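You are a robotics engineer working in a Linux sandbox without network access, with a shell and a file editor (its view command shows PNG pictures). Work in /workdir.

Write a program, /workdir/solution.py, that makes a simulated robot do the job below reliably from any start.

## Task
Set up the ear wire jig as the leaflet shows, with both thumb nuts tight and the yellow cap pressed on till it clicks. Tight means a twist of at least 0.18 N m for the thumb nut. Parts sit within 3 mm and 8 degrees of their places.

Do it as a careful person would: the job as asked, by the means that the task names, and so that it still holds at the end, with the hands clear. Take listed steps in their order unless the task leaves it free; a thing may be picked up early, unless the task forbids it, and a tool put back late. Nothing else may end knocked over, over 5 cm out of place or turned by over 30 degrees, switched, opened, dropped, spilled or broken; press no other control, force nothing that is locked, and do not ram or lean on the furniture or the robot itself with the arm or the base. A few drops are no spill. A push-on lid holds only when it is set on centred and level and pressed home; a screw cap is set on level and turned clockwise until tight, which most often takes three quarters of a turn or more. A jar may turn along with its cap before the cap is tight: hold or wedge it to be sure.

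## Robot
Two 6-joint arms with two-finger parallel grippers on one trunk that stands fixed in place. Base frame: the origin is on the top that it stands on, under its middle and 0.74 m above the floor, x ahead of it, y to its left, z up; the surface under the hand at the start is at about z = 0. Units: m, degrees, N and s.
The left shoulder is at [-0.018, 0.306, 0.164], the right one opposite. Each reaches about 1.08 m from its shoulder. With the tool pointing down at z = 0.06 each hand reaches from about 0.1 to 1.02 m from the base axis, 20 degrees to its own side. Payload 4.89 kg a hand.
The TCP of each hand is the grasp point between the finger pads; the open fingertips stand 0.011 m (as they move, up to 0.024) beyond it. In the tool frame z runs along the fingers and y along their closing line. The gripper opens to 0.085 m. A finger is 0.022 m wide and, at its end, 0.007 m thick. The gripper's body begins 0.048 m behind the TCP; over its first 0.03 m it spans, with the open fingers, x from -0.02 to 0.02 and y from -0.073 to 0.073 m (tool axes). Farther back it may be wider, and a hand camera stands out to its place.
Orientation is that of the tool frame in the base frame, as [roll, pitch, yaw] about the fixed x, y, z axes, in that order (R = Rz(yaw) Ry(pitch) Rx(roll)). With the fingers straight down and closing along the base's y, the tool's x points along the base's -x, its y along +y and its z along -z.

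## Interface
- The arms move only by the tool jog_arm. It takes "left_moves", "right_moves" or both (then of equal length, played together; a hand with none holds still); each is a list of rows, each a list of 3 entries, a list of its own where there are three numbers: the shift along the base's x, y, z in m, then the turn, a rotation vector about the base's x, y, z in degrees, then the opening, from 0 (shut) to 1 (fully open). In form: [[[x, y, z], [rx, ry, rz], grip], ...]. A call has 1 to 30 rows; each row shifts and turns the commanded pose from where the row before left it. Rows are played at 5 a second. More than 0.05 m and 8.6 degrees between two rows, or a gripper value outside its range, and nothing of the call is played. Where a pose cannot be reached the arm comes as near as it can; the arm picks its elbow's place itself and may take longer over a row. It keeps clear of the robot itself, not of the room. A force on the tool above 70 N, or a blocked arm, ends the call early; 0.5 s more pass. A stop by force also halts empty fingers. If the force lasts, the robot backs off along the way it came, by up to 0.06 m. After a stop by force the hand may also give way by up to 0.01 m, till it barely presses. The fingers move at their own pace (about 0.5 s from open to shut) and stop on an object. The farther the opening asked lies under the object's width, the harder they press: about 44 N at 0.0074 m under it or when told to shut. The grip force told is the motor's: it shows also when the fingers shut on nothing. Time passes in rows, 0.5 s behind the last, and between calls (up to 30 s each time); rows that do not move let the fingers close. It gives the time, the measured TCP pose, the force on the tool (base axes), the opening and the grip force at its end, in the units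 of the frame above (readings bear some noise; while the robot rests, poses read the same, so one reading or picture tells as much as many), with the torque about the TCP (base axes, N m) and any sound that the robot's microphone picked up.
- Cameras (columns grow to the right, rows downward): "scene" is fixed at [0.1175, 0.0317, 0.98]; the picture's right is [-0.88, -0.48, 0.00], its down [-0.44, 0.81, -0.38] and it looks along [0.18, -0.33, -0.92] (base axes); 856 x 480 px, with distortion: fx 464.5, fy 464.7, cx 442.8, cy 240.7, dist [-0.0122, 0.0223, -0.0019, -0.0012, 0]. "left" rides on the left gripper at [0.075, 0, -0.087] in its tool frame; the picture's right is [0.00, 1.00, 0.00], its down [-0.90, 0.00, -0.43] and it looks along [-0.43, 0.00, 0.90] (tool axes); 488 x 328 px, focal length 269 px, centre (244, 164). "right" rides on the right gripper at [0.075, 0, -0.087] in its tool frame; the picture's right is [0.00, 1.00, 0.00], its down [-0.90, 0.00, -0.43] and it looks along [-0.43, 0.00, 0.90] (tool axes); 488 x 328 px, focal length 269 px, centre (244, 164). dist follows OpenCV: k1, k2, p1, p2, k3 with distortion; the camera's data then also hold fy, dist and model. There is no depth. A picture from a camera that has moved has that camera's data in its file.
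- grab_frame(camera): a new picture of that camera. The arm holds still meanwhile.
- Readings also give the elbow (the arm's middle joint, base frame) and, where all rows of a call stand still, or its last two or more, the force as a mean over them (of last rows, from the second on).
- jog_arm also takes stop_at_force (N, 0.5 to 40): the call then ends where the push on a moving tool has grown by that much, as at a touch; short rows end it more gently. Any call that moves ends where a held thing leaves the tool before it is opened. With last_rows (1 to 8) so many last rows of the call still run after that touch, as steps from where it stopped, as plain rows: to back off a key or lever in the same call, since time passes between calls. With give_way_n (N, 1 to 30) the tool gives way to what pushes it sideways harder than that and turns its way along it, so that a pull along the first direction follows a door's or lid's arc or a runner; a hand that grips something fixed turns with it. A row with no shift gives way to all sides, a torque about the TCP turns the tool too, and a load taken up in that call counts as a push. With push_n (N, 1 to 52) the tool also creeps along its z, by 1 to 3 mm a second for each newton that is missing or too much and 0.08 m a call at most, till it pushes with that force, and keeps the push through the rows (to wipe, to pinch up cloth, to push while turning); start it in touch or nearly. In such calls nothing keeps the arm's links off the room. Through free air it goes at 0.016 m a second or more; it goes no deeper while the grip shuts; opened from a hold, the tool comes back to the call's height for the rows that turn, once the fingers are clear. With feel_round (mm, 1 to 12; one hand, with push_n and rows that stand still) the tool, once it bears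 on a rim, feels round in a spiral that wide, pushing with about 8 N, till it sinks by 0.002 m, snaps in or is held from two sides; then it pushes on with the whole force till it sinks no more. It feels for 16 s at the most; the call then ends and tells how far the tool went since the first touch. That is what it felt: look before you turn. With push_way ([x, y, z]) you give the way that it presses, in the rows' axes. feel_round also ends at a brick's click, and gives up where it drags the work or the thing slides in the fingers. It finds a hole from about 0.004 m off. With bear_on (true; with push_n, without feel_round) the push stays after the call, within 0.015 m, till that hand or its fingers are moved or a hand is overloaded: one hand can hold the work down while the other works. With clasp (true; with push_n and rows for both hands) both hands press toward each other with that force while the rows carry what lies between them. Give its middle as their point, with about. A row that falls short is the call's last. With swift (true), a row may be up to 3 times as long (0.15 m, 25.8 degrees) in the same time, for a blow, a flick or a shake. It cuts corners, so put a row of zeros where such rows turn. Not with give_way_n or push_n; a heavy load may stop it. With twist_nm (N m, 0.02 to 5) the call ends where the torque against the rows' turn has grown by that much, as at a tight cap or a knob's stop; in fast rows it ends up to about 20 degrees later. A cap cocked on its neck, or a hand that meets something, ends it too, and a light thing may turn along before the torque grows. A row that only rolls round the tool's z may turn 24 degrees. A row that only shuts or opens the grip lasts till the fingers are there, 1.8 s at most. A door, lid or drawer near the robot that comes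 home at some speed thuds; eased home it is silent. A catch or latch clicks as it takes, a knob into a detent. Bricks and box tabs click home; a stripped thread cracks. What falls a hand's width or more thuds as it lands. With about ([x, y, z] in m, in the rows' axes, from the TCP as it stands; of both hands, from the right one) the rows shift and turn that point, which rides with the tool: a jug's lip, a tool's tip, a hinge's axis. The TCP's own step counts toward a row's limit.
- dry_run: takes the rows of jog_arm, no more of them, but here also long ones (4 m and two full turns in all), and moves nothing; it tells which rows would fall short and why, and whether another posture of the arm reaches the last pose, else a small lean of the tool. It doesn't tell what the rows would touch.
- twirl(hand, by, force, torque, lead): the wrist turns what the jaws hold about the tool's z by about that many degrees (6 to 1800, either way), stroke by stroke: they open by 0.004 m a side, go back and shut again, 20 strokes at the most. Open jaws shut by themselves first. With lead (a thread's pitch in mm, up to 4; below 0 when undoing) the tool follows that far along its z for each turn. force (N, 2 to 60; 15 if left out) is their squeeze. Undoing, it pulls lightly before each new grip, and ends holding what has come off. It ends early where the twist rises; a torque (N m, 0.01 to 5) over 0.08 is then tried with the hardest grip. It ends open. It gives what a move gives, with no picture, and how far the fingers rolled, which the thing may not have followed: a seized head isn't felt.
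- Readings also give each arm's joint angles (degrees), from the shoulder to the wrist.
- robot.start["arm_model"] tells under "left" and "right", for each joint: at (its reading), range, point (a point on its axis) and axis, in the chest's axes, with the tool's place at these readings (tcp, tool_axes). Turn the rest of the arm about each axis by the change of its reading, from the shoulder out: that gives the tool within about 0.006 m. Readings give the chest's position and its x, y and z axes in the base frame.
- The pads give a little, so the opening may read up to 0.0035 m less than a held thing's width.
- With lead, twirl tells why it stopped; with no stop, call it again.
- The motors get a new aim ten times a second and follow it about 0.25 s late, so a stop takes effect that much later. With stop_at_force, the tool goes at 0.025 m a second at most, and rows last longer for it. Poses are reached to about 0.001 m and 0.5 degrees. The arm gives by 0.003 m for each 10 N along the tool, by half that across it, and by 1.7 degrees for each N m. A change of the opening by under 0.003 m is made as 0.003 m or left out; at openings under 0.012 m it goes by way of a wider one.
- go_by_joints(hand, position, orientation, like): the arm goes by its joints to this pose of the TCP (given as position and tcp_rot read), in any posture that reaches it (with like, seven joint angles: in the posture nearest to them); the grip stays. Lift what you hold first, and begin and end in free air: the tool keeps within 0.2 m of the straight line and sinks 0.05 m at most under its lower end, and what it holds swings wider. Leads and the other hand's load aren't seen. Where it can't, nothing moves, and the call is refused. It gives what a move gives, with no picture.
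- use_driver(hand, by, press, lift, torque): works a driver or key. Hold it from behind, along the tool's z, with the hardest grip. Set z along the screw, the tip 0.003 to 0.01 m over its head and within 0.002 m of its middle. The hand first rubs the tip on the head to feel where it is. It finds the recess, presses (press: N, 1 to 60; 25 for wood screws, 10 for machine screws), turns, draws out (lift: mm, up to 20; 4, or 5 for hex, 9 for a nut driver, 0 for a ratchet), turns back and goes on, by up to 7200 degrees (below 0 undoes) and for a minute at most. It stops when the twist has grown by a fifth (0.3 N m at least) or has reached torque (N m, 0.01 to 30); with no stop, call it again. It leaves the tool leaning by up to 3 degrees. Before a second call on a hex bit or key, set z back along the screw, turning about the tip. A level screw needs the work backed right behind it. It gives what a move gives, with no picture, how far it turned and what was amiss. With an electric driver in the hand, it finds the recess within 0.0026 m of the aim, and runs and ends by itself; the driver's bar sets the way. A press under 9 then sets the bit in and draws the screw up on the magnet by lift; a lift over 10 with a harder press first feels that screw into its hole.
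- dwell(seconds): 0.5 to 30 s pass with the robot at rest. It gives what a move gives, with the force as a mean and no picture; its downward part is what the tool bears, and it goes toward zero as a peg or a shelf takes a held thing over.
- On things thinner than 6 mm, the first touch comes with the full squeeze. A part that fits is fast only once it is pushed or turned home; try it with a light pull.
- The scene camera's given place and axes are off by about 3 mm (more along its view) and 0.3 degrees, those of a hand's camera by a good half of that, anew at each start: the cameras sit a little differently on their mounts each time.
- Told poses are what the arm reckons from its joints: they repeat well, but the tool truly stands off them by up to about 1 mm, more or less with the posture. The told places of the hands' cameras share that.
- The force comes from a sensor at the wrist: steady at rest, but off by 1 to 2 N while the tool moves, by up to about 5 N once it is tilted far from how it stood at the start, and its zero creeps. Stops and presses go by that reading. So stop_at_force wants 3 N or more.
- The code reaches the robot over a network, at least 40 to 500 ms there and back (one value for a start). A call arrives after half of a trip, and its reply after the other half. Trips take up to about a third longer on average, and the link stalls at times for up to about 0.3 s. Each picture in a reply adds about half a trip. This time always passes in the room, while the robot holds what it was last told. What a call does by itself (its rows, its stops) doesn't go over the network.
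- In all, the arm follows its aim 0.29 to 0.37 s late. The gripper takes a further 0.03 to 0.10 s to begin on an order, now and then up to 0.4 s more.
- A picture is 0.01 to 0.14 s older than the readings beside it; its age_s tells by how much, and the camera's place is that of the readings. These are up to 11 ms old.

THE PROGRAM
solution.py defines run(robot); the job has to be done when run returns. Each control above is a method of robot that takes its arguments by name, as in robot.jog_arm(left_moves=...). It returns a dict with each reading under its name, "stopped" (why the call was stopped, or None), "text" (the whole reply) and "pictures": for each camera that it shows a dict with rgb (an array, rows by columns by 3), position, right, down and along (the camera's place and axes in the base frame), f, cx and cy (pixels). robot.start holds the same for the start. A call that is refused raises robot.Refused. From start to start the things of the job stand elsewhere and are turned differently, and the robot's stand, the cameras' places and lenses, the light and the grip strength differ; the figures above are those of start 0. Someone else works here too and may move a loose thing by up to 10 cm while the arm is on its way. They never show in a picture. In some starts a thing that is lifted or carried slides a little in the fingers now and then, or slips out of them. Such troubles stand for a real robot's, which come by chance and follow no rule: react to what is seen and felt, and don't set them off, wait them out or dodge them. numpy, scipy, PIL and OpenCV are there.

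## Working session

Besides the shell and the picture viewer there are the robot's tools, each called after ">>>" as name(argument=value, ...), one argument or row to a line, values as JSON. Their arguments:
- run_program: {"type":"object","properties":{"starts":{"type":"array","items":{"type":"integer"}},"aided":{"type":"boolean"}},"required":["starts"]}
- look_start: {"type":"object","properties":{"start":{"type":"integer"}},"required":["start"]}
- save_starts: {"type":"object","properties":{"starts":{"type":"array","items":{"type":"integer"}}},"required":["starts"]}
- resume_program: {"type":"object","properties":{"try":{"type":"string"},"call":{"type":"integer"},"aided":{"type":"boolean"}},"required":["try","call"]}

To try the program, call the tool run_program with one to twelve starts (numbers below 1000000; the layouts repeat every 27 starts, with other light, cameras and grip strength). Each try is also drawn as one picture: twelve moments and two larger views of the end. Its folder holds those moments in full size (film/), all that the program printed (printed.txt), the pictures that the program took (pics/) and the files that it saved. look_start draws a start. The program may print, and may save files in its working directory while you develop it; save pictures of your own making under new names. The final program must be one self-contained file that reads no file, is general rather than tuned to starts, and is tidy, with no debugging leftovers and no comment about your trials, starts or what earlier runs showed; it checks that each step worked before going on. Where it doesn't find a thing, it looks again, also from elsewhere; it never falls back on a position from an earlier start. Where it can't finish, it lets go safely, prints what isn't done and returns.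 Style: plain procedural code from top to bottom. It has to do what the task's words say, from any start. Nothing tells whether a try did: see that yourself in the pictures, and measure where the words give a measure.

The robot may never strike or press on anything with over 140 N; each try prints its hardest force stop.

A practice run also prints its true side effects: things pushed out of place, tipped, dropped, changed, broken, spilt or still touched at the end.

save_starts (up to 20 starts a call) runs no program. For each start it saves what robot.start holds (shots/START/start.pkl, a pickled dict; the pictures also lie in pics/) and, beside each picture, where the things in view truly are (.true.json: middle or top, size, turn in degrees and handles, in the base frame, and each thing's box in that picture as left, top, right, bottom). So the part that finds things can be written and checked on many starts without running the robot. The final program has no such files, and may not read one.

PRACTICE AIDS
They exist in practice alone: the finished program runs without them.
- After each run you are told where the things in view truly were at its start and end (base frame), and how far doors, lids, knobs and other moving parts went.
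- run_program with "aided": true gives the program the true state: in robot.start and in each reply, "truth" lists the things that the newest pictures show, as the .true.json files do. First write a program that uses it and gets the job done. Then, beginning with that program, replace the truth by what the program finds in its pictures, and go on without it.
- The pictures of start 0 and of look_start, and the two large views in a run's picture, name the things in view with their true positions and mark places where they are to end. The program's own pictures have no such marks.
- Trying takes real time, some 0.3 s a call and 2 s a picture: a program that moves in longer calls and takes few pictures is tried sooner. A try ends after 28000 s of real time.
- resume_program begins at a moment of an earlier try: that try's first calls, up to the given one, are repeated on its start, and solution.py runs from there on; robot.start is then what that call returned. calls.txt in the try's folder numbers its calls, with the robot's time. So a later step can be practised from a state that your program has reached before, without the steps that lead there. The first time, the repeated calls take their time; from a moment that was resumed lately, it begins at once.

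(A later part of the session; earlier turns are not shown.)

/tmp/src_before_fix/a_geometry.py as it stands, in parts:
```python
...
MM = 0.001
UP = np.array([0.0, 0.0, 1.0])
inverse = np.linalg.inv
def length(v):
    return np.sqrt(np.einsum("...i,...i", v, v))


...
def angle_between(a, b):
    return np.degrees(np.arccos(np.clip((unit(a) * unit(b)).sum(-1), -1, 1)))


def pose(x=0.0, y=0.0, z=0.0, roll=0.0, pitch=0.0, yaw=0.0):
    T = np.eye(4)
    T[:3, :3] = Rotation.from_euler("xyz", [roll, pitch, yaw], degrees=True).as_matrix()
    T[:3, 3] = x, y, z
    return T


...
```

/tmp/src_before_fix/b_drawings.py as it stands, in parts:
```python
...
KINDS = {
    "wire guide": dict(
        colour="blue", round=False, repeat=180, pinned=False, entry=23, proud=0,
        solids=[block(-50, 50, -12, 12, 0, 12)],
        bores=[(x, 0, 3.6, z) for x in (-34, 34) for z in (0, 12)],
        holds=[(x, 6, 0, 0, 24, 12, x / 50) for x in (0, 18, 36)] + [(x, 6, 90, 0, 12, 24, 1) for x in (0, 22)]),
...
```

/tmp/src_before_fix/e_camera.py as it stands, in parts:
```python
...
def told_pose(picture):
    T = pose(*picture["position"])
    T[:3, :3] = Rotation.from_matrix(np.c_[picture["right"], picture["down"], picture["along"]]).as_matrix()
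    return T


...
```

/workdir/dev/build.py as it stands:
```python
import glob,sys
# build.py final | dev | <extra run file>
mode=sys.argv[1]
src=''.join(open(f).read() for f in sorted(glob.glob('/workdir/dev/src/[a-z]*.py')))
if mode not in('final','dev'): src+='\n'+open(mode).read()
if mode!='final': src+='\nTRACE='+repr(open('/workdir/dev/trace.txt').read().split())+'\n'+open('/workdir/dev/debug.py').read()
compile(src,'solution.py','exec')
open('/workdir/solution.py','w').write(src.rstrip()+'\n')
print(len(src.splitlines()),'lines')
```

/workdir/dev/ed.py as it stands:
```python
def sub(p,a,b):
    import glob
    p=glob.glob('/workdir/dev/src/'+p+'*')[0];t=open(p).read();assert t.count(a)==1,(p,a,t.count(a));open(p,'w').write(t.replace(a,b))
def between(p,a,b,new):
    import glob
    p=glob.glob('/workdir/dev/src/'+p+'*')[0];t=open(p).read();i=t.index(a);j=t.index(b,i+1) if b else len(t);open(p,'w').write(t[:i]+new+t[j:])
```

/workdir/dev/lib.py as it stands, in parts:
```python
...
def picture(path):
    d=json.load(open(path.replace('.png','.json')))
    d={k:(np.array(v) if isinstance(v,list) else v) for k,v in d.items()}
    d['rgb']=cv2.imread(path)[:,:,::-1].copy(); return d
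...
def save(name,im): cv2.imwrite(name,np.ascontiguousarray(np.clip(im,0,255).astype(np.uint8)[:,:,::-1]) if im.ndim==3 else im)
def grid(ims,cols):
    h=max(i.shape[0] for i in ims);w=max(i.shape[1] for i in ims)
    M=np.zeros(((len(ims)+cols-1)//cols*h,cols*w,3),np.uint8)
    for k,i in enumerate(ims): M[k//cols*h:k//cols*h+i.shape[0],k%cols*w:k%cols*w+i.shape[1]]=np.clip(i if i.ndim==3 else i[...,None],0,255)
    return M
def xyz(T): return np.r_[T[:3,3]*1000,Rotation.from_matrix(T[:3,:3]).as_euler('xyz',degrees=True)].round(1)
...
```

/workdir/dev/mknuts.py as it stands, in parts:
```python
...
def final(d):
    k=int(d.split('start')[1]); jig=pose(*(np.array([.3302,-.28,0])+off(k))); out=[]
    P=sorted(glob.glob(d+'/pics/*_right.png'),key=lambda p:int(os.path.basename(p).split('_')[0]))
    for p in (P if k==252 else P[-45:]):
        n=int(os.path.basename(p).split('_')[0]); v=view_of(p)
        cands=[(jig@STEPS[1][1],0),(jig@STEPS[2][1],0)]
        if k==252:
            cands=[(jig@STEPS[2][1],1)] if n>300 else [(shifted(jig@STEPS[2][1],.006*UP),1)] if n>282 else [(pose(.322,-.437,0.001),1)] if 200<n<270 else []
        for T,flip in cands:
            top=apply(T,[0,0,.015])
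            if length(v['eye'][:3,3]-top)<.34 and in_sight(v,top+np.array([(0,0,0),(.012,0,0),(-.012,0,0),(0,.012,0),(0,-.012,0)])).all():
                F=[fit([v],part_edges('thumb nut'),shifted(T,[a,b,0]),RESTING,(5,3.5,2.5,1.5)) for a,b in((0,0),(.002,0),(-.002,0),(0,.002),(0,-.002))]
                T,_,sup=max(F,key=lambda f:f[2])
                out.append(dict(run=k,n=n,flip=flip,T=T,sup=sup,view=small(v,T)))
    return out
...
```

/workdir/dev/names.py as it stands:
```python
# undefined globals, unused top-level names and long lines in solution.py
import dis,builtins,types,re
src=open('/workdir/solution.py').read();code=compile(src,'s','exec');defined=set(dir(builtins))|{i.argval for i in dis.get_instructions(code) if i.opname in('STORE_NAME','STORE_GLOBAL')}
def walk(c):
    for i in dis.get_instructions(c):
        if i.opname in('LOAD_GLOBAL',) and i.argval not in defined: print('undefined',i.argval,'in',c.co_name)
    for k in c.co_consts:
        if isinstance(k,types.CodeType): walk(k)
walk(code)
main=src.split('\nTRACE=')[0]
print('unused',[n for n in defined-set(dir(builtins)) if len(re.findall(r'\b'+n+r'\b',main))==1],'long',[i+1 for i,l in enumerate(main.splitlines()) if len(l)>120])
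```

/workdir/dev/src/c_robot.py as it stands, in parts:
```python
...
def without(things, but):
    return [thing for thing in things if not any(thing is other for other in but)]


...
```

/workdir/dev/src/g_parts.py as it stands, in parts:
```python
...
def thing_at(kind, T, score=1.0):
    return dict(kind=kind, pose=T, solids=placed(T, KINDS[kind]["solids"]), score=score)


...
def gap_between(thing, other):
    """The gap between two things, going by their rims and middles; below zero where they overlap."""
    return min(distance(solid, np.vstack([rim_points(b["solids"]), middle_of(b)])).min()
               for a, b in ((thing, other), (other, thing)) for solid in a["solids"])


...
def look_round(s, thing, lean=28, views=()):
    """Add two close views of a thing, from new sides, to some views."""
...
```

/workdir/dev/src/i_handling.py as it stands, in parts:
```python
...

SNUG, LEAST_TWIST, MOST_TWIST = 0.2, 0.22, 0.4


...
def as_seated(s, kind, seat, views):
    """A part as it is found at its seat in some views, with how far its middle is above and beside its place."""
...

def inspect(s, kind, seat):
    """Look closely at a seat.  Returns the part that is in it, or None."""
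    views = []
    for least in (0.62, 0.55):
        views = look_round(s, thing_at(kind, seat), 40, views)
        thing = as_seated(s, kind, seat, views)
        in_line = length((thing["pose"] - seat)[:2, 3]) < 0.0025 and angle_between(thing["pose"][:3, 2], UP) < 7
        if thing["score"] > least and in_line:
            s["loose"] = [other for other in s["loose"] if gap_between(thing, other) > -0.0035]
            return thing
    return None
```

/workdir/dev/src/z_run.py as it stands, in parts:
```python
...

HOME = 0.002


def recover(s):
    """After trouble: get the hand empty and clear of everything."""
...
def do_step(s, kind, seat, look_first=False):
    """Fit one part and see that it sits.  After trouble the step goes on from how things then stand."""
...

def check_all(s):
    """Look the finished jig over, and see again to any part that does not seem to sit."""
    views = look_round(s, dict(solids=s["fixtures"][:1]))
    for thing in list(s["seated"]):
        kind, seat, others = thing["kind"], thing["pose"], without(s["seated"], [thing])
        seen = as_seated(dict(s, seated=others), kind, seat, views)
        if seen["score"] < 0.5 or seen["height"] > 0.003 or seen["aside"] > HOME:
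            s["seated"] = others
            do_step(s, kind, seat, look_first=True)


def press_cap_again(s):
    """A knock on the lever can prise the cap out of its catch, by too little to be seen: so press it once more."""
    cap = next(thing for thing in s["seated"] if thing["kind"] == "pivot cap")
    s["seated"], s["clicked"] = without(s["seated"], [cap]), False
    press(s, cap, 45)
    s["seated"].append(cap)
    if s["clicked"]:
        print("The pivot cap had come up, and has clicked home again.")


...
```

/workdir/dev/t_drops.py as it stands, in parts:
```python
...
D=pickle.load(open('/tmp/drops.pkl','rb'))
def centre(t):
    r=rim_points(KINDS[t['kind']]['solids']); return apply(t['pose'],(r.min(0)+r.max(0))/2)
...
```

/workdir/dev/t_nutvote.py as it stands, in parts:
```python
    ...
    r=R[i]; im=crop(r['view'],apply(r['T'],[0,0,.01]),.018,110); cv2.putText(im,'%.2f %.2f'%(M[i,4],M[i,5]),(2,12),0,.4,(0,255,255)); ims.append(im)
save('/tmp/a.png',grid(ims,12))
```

```bash
cd /workdir && python - <<'E'
exec(open('dev/ed.py').read())
between('i_','def inspect(s, kind, seat):',None,'''def inspect(s, kind, seat):
    """Look closely at a seat, and from further sides if there is doubt.  Returns the part that is in it, or None."""
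    views = []
    for least, highest in ((0.62, KINDS[kind]["proud"] * MM + HOME), (0.55, np.inf)):
        views = look_round(s, thing_at(kind, seat), 40, views)
        thing = as_seated(s, kind, seat, views)
        in_line = length((thing["pose"] - seat)[:2, 3]) < 0.0025 and angle_between(thing["pose"][:3, 2], UP) < 7
        if thing["score"] > least and thing["height"] < highest and in_line:
            s["loose"] = [other for other in s["loose"] if gap_between(thing, other) > -0.0035]
            return thing
    return None


''')
sub('i_','''SNUG, LEAST_TWIST, MOST_TWIST = 0.2, 0.22, 0.4
''','''HOME = 0.002
SNUG, LEAST_TWIST, MOST_TWIST = 0.2, 0.22, 0.4
''')
sub('z_','''
HOME = 0.002

''','''
''')
between('z_','def check_all(s):','def press_cap_again','''def sits(thing):
    return thing is not None and thing["score"] > 0.5 and max(thing["height"], thing["aside"]) < HOME


def check_all(s):
    """Look the finished jig over, and see again to any part that does not sit at several looks."""
    views = look_round(s, dict(solids=s["fixtures"][:1]))
    for thing in list(s["seated"]):
        kind, seat, s["seated"] = thing["kind"], thing["pose"], without(s["seated"], [thing])
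        seen = as_seated(s, kind, seat, views)
        for _ in range(2):
            with contextlib.suppress(NoWay):
                seen = seen if sits(seen) else inspect(s, kind, seat)
        if sits(seen):
            s["seated"].append(thing)
        else:
            do_step(s, kind, seat, look_first=True)


''')
E
head -8 dev/src/z_run.py
python - <<'E'
exec(open('/workdir/dev/lib.py').read())
d='/workdir/runs/050_start246'
L=[l.split() for l in open(d+'/calls.txt')]
last=max(i for i,l in enumerate(L) if l[-1]=='twirl'); s=''
for j in range(last,last+240):
    k=L[j][-1]; t=float(L[j][1])-float(L[j-1][1])
    if int(L[j][0])%20==0: s+='\n%s: '%L[j][0]
    s+={'grab_frame':'P','dry_run':'.','dwell':'w','twirl':'T'}.get(k,'%d'%round(t))+' '
print(s)
E
```

```text
# ---------------------------------------------------------------- the job


def recover(s):
    """After trouble: get the hand empty and clear of everything."""
    note(s, s["robot"].dwell(seconds=2))
    s["aim"], held = s["tool"], s["held"]
    dropped = held and s["width"] < held["width"] - 0.005
T 1 
200: 2 . 2 4 w 1 2 w w w w 6 1 2 . 3 P . 3 P 
220: . 4 P . 4 P . . 7 2 P 1 3 1 2 1 . 6 w . 
240: 2 P . 4 P . 4 P . 3 P . 3 P . 2 P . 2 P 
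260: . 3 P . 2 P . 3 P . 2 P . 2 P . 4 P . 4 
280: P . 3 P . 3 P . 3 P . 3 P . . 4 P 1 3 1 
300: 2 1 . 2 w . 2 P . 6 P . 4 P . 2 P . 3 P 
320: . 2 P . 2 P . 3 P . 2 P . 2 P . 3 P . 2 
340: P . 4 P . 5 P . 6 P . 2 P . 2 P . 4 P . 
360: . 6 P 1 3 1 2 1 w 2 . 2 P . 3 P . 5 P . 
380: 3 P . 2 P . 2 P . 2 P . 3 P . 2 P . 2 P 
400: . 2 P . 2 P . 4 P . 4 P . 3 P . 3 P . 2 
420: P . 5 P . 3 P . 4 P . . 6 P 1 3 1 2 
```

```bash
cd /workdir && cat > dev/pics_at.py <<'E'
# pics_at.py FOLDER CALL... : the pictures that an unaided try took at these calls
exec(open('/workdir/dev/lib.py').read())
d=sys.argv[1]; G=[int(l.split()[0]) for l in open(d+'/calls.txt') if 'grab_frame' in l]
P=sorted(glob.glob(d+'/pics/*_right.png'),key=lambda p:int(os.path.basename(p).split('_')[0]))[-len(G):]
cam=inverse(pose(0.4508,-0.5362,0.3034,180,0.1,180))@told_pose(picture('/workdir/start0/pics/000_right.png')); ims=[]
for n in map(int,sys.argv[2:]):
    q=picture(P[G.index(n)]); print(n,xyz(told_pose(q)@inverse(cam)))
    im=cv2.resize(q['rgb'],None,fx=.7,fy=.7,interpolation=cv2.INTER_AREA); cv2.putText(im,str(n),(4,18),0,.6,(0,255,255),2); ims.append(im)
save('/tmp/a.png',grid(ims,4))
E
python dev/pics_at.py runs/050_start246 229 296 362 435
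```

```text
Traceback (most recent call last):
  File "/workdir/dev/pics_at.py", line 7, in <module>
    q=picture(P[G.index(n)]); print(n,xyz(told_pose(q)@inverse(cam)))
                ~~~~~~~^^^
ValueError: 229 is not in list
```

View /tmp/a.png

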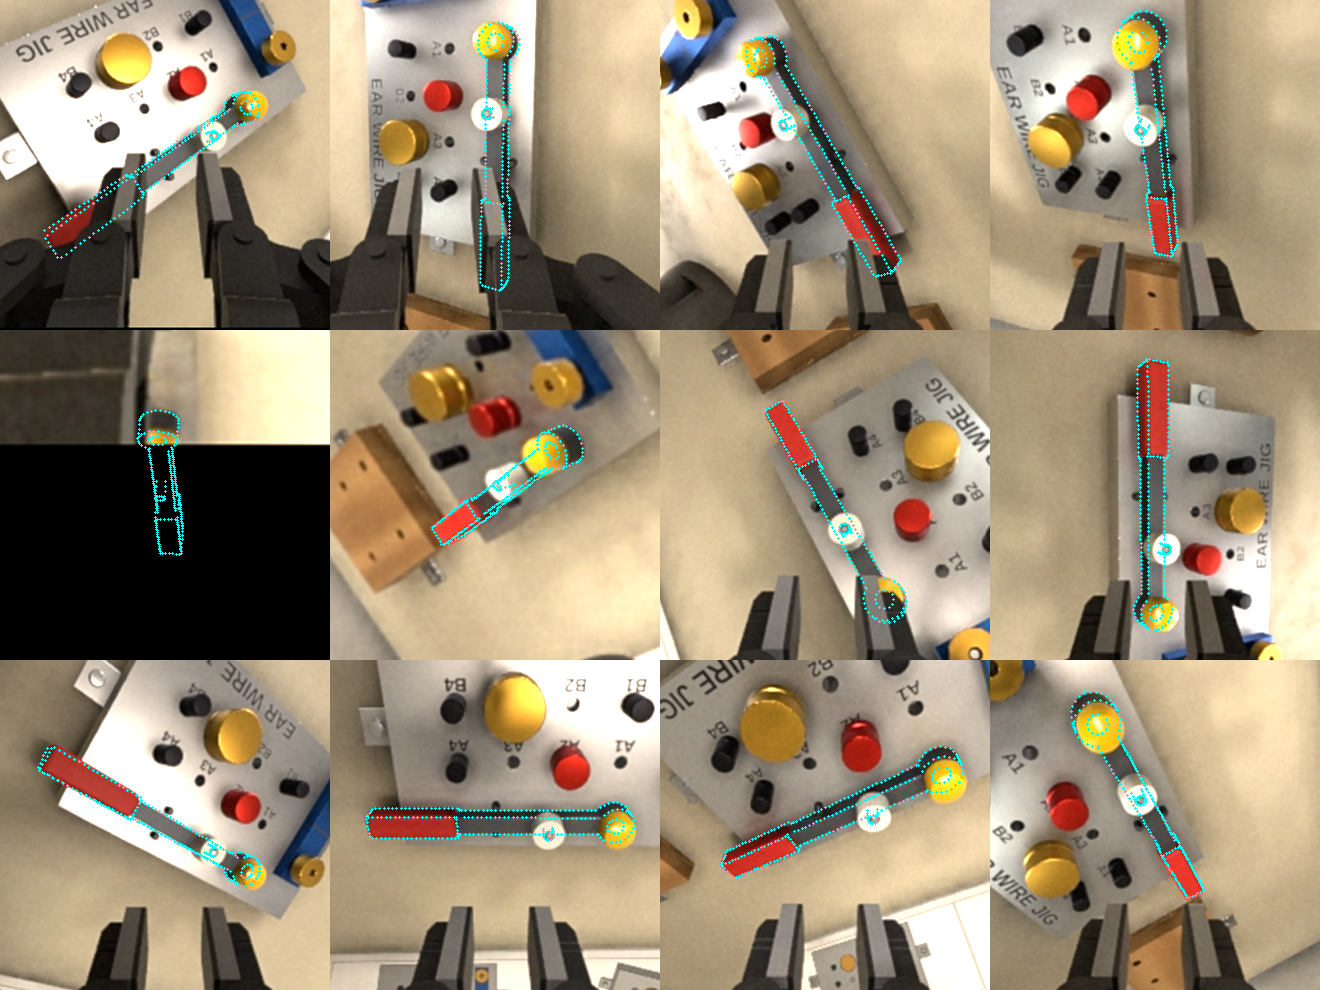

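```bash
cd /workdir && python dev/pics_at.py runs/050_start246 230 296 362 435
```

```text
230 [ 371.3 -409.2   91.7  179.9   10.1   75. ]
296 [ 456.5 -473.7   82.4 -179.9   -0.  -102.9]
362 [ 451.6 -441.    82.8  179.9   -0.2 -105.9]Traceback (most recent call last):
  File "/workdir/dev/pics_at.py", line 7, in <module>
    q=picture(P[G.index(n)]); print(n,xyz(told_pose(q)@inverse(cam)))
                ~~~~~~~^^^
ValueError: 435 is not in list
```

View /tmp/a.png

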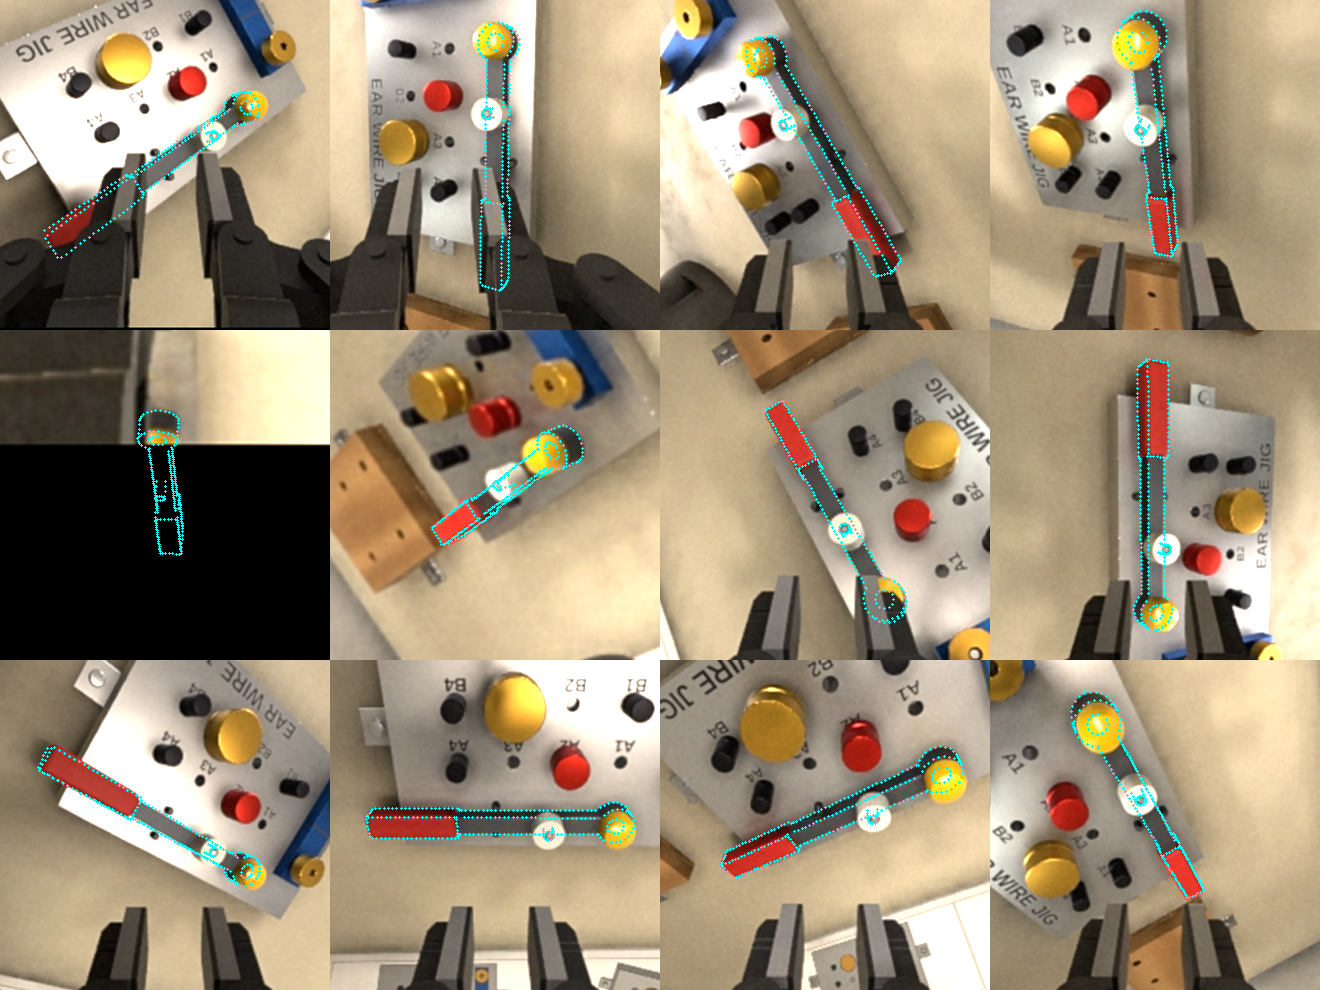

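```bash
cd /workdir && sed -i 's/q=picture(P\[G.index(n)\])/q=picture(P[np.abs(np.array(G)-n).argmin()])/' dev/pics_at.py && rm /tmp/a.png && python dev/pics_at.py runs/050_start246 230 296 362 435
```

```text
230 [ 371.3 -409.2   91.7  179.9   10.1   75. ]
296 [ 456.5 -473.7   82.4 -179.9   -0.  -102.9]
362 [ 451.6 -441.    82.8  179.9   -0.2 -105.9]
435 [ 448.6 -438.3   82.   179.8   -0.2   71.8]
```

View /tmp/a.png

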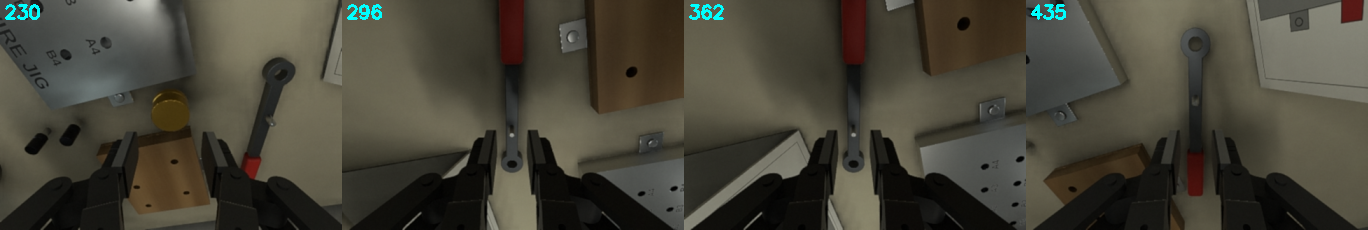

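```bash
cd /workdir; cat dev/stress.py; cat dev/ends.py; python dev/build.py final; python dev/names.py; cp solution.py dev/solution_055.py; timeout 550 python dev/t_drops.py 5 6 14 28 40 41 47
```

```text
# full job with drops put in on purpose
_insert, _find = insert, find
_rng = []
_seen = Counter()
def _r(s):
    if not _rng: _rng.append(np.random.default_rng(int(abs(s['jig'][0,3])*1e7)))
    return _rng[0]
def insert(s, seats):
    key = tuple(seats[0][:3,3].round(3)); _seen[key] += 1
    if _seen[key] == 1 and _r(s).random() < 0.55:
        poses = seats @ inverse(s['held']['pose'])
        cost = cramped(s, poses, s['held']['width'] + RELEASE, obstacles(s)) + length((joints_for(poses) - joints_for(s["aim"])) * JOINT_WEIGHTS) / 2
        way = clear_way(s, *way_down(poses[cost.argmin()]))
        if way:
            k = int(_r(s).random() * len(way))
            if k: move(s, way[:k])
            log('INJECT drop', s['held']['kind'], xyz(s['tool']))
            set_opening(s, s['held']['width'] + 0.008); set_opening(s, 0)
            raise Trouble('injected drop')
    return _insert(s, seats)
_n_shoved = []
def find(s, kind):
    thing = _find(s, kind)
    if thing['pose'][2,2] < 0.9 and len(_n_shoved) < 1 and _r(s).random() < 0.5:
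        _n_shoved.append(1); log('INJECT shove', kind, xyz(thing['pose']))
        with contextlib.suppress(NoWay): shove(s, thing)
        thing = _find(s, kind)
    return thing
# last true place of every part against its seat (aided runs)
exec(open('/workdir/dev/lib.py').read())
for f in sorted(glob.glob('/workdir/runs/'+sys.argv[1]+'_*')):
    L=raw_run(f);n=int(f.split('start')[1]);J=pose(*(np.array([.3303,-.280,0])+off(n)));out=[]
    for kind,seat in STEPS:
        r=rim_points(placed(J@seat,KINDS[kind]['solids']));c=(r.min(0)+r.max(0))/2;d=None
        for v in L[::-1][:8]:
            tr=[t for t in true_things(v['truth']) if t['name']==kind and length(t['centre']-c)<.02]
            if tr: d=f"{length(tr[0]['centre']-c)*1000:.1f}"+(f"/{tr[0]['tilt']}" if tr[0]['tilt'] else '')+(f"y{tr[0]['yaw']:.0f}" if 'lever' in kind else '');break
        out.append(d or '-')
    print(n,*out)
1920 lines
unused ['run'] long []
5 nut tilt 0: |  0.65 0.9mm 0 ex |  0.75 1.0mm 0 18s
6 nut tilt 0: | pivot cap 0.51 5.8mm 90 ex |  0.85 0.9mm 0 7s
14 nut tilt 0: |  0.83 0.8mm 0 ex |  0.86 1.2mm 0 9s
28 nut tilt 0: | | 15s
40 nut tilt 0: |  0.87 1.2mm 0 ex |  0.84 0.7mm 0 6s
41 nut tilt 0: |  0.86 0.8mm 0 ex |  0.87 0.9mm 0 4s
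47 nut tilt 0: |  0.82 1.0mm 0 ex |  0.76 0.9mm 0 7s
6 good of 7
```

```bash
cd /workdir && sed 's/^def centre(t):/flat_vote=lambda v,T:0\ndef centre(t):/' dev/t_drops.py > /tmp/t.py && python /tmp/t.py 28; python dev/build.py dev/stress.py
```

```text
28 nut tilt 0: | | 14s
0 good of 1
2011 lines
```

View /tmp/a.png

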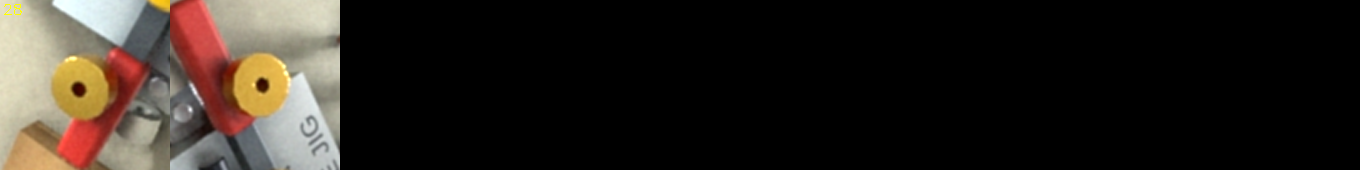

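```bash
cd /workdir && cat dev/stress.py | head -120 && python dev/build.py final && python dev/names.py; diff solution.py dev/solution_055.py && wc -l solution.py
```

```text
# full job with drops put in on purpose
_insert, _find = insert, find
_rng = []
_seen = Counter()
def _r(s):
    if not _rng: _rng.append(np.random.default_rng(int(abs(s['jig'][0,3])*1e7)))
    return _rng[0]
def insert(s, seats):
    key = tuple(seats[0][:3,3].round(3)); _seen[key] += 1
    if _seen[key] == 1 and _r(s).random() < 0.55:
        poses = seats @ inverse(s['held']['pose'])
        cost = cramped(s, poses, s['held']['width'] + RELEASE, obstacles(s)) + length((joints_for(poses) - joints_for(s["aim"])) * JOINT_WEIGHTS) / 2
        way = clear_way(s, *way_down(poses[cost.argmin()]))
        if way:
            k = int(_r(s).random() * len(way))
            if k: move(s, way[:k])
            log('INJECT drop', s['held']['kind'], xyz(s['tool']))
            set_opening(s, s['held']['width'] + 0.008); set_opening(s, 0)
            raise Trouble('injected drop')
    return _insert(s, seats)
_n_shoved = []
def find(s, kind):
    thing = _find(s, kind)
    if thing['pose'][2,2] < 0.9 and len(_n_shoved) < 1 and _r(s).random() < 0.5:
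        _n_shoved.append(1); log('INJECT shove', kind, xyz(thing['pose']))
        with contextlib.suppress(NoWay): shove(s, thing)
        thing = _find(s, kind)
    return thing
1920 lines
unused ['run'] long []
1920 solution.py
```

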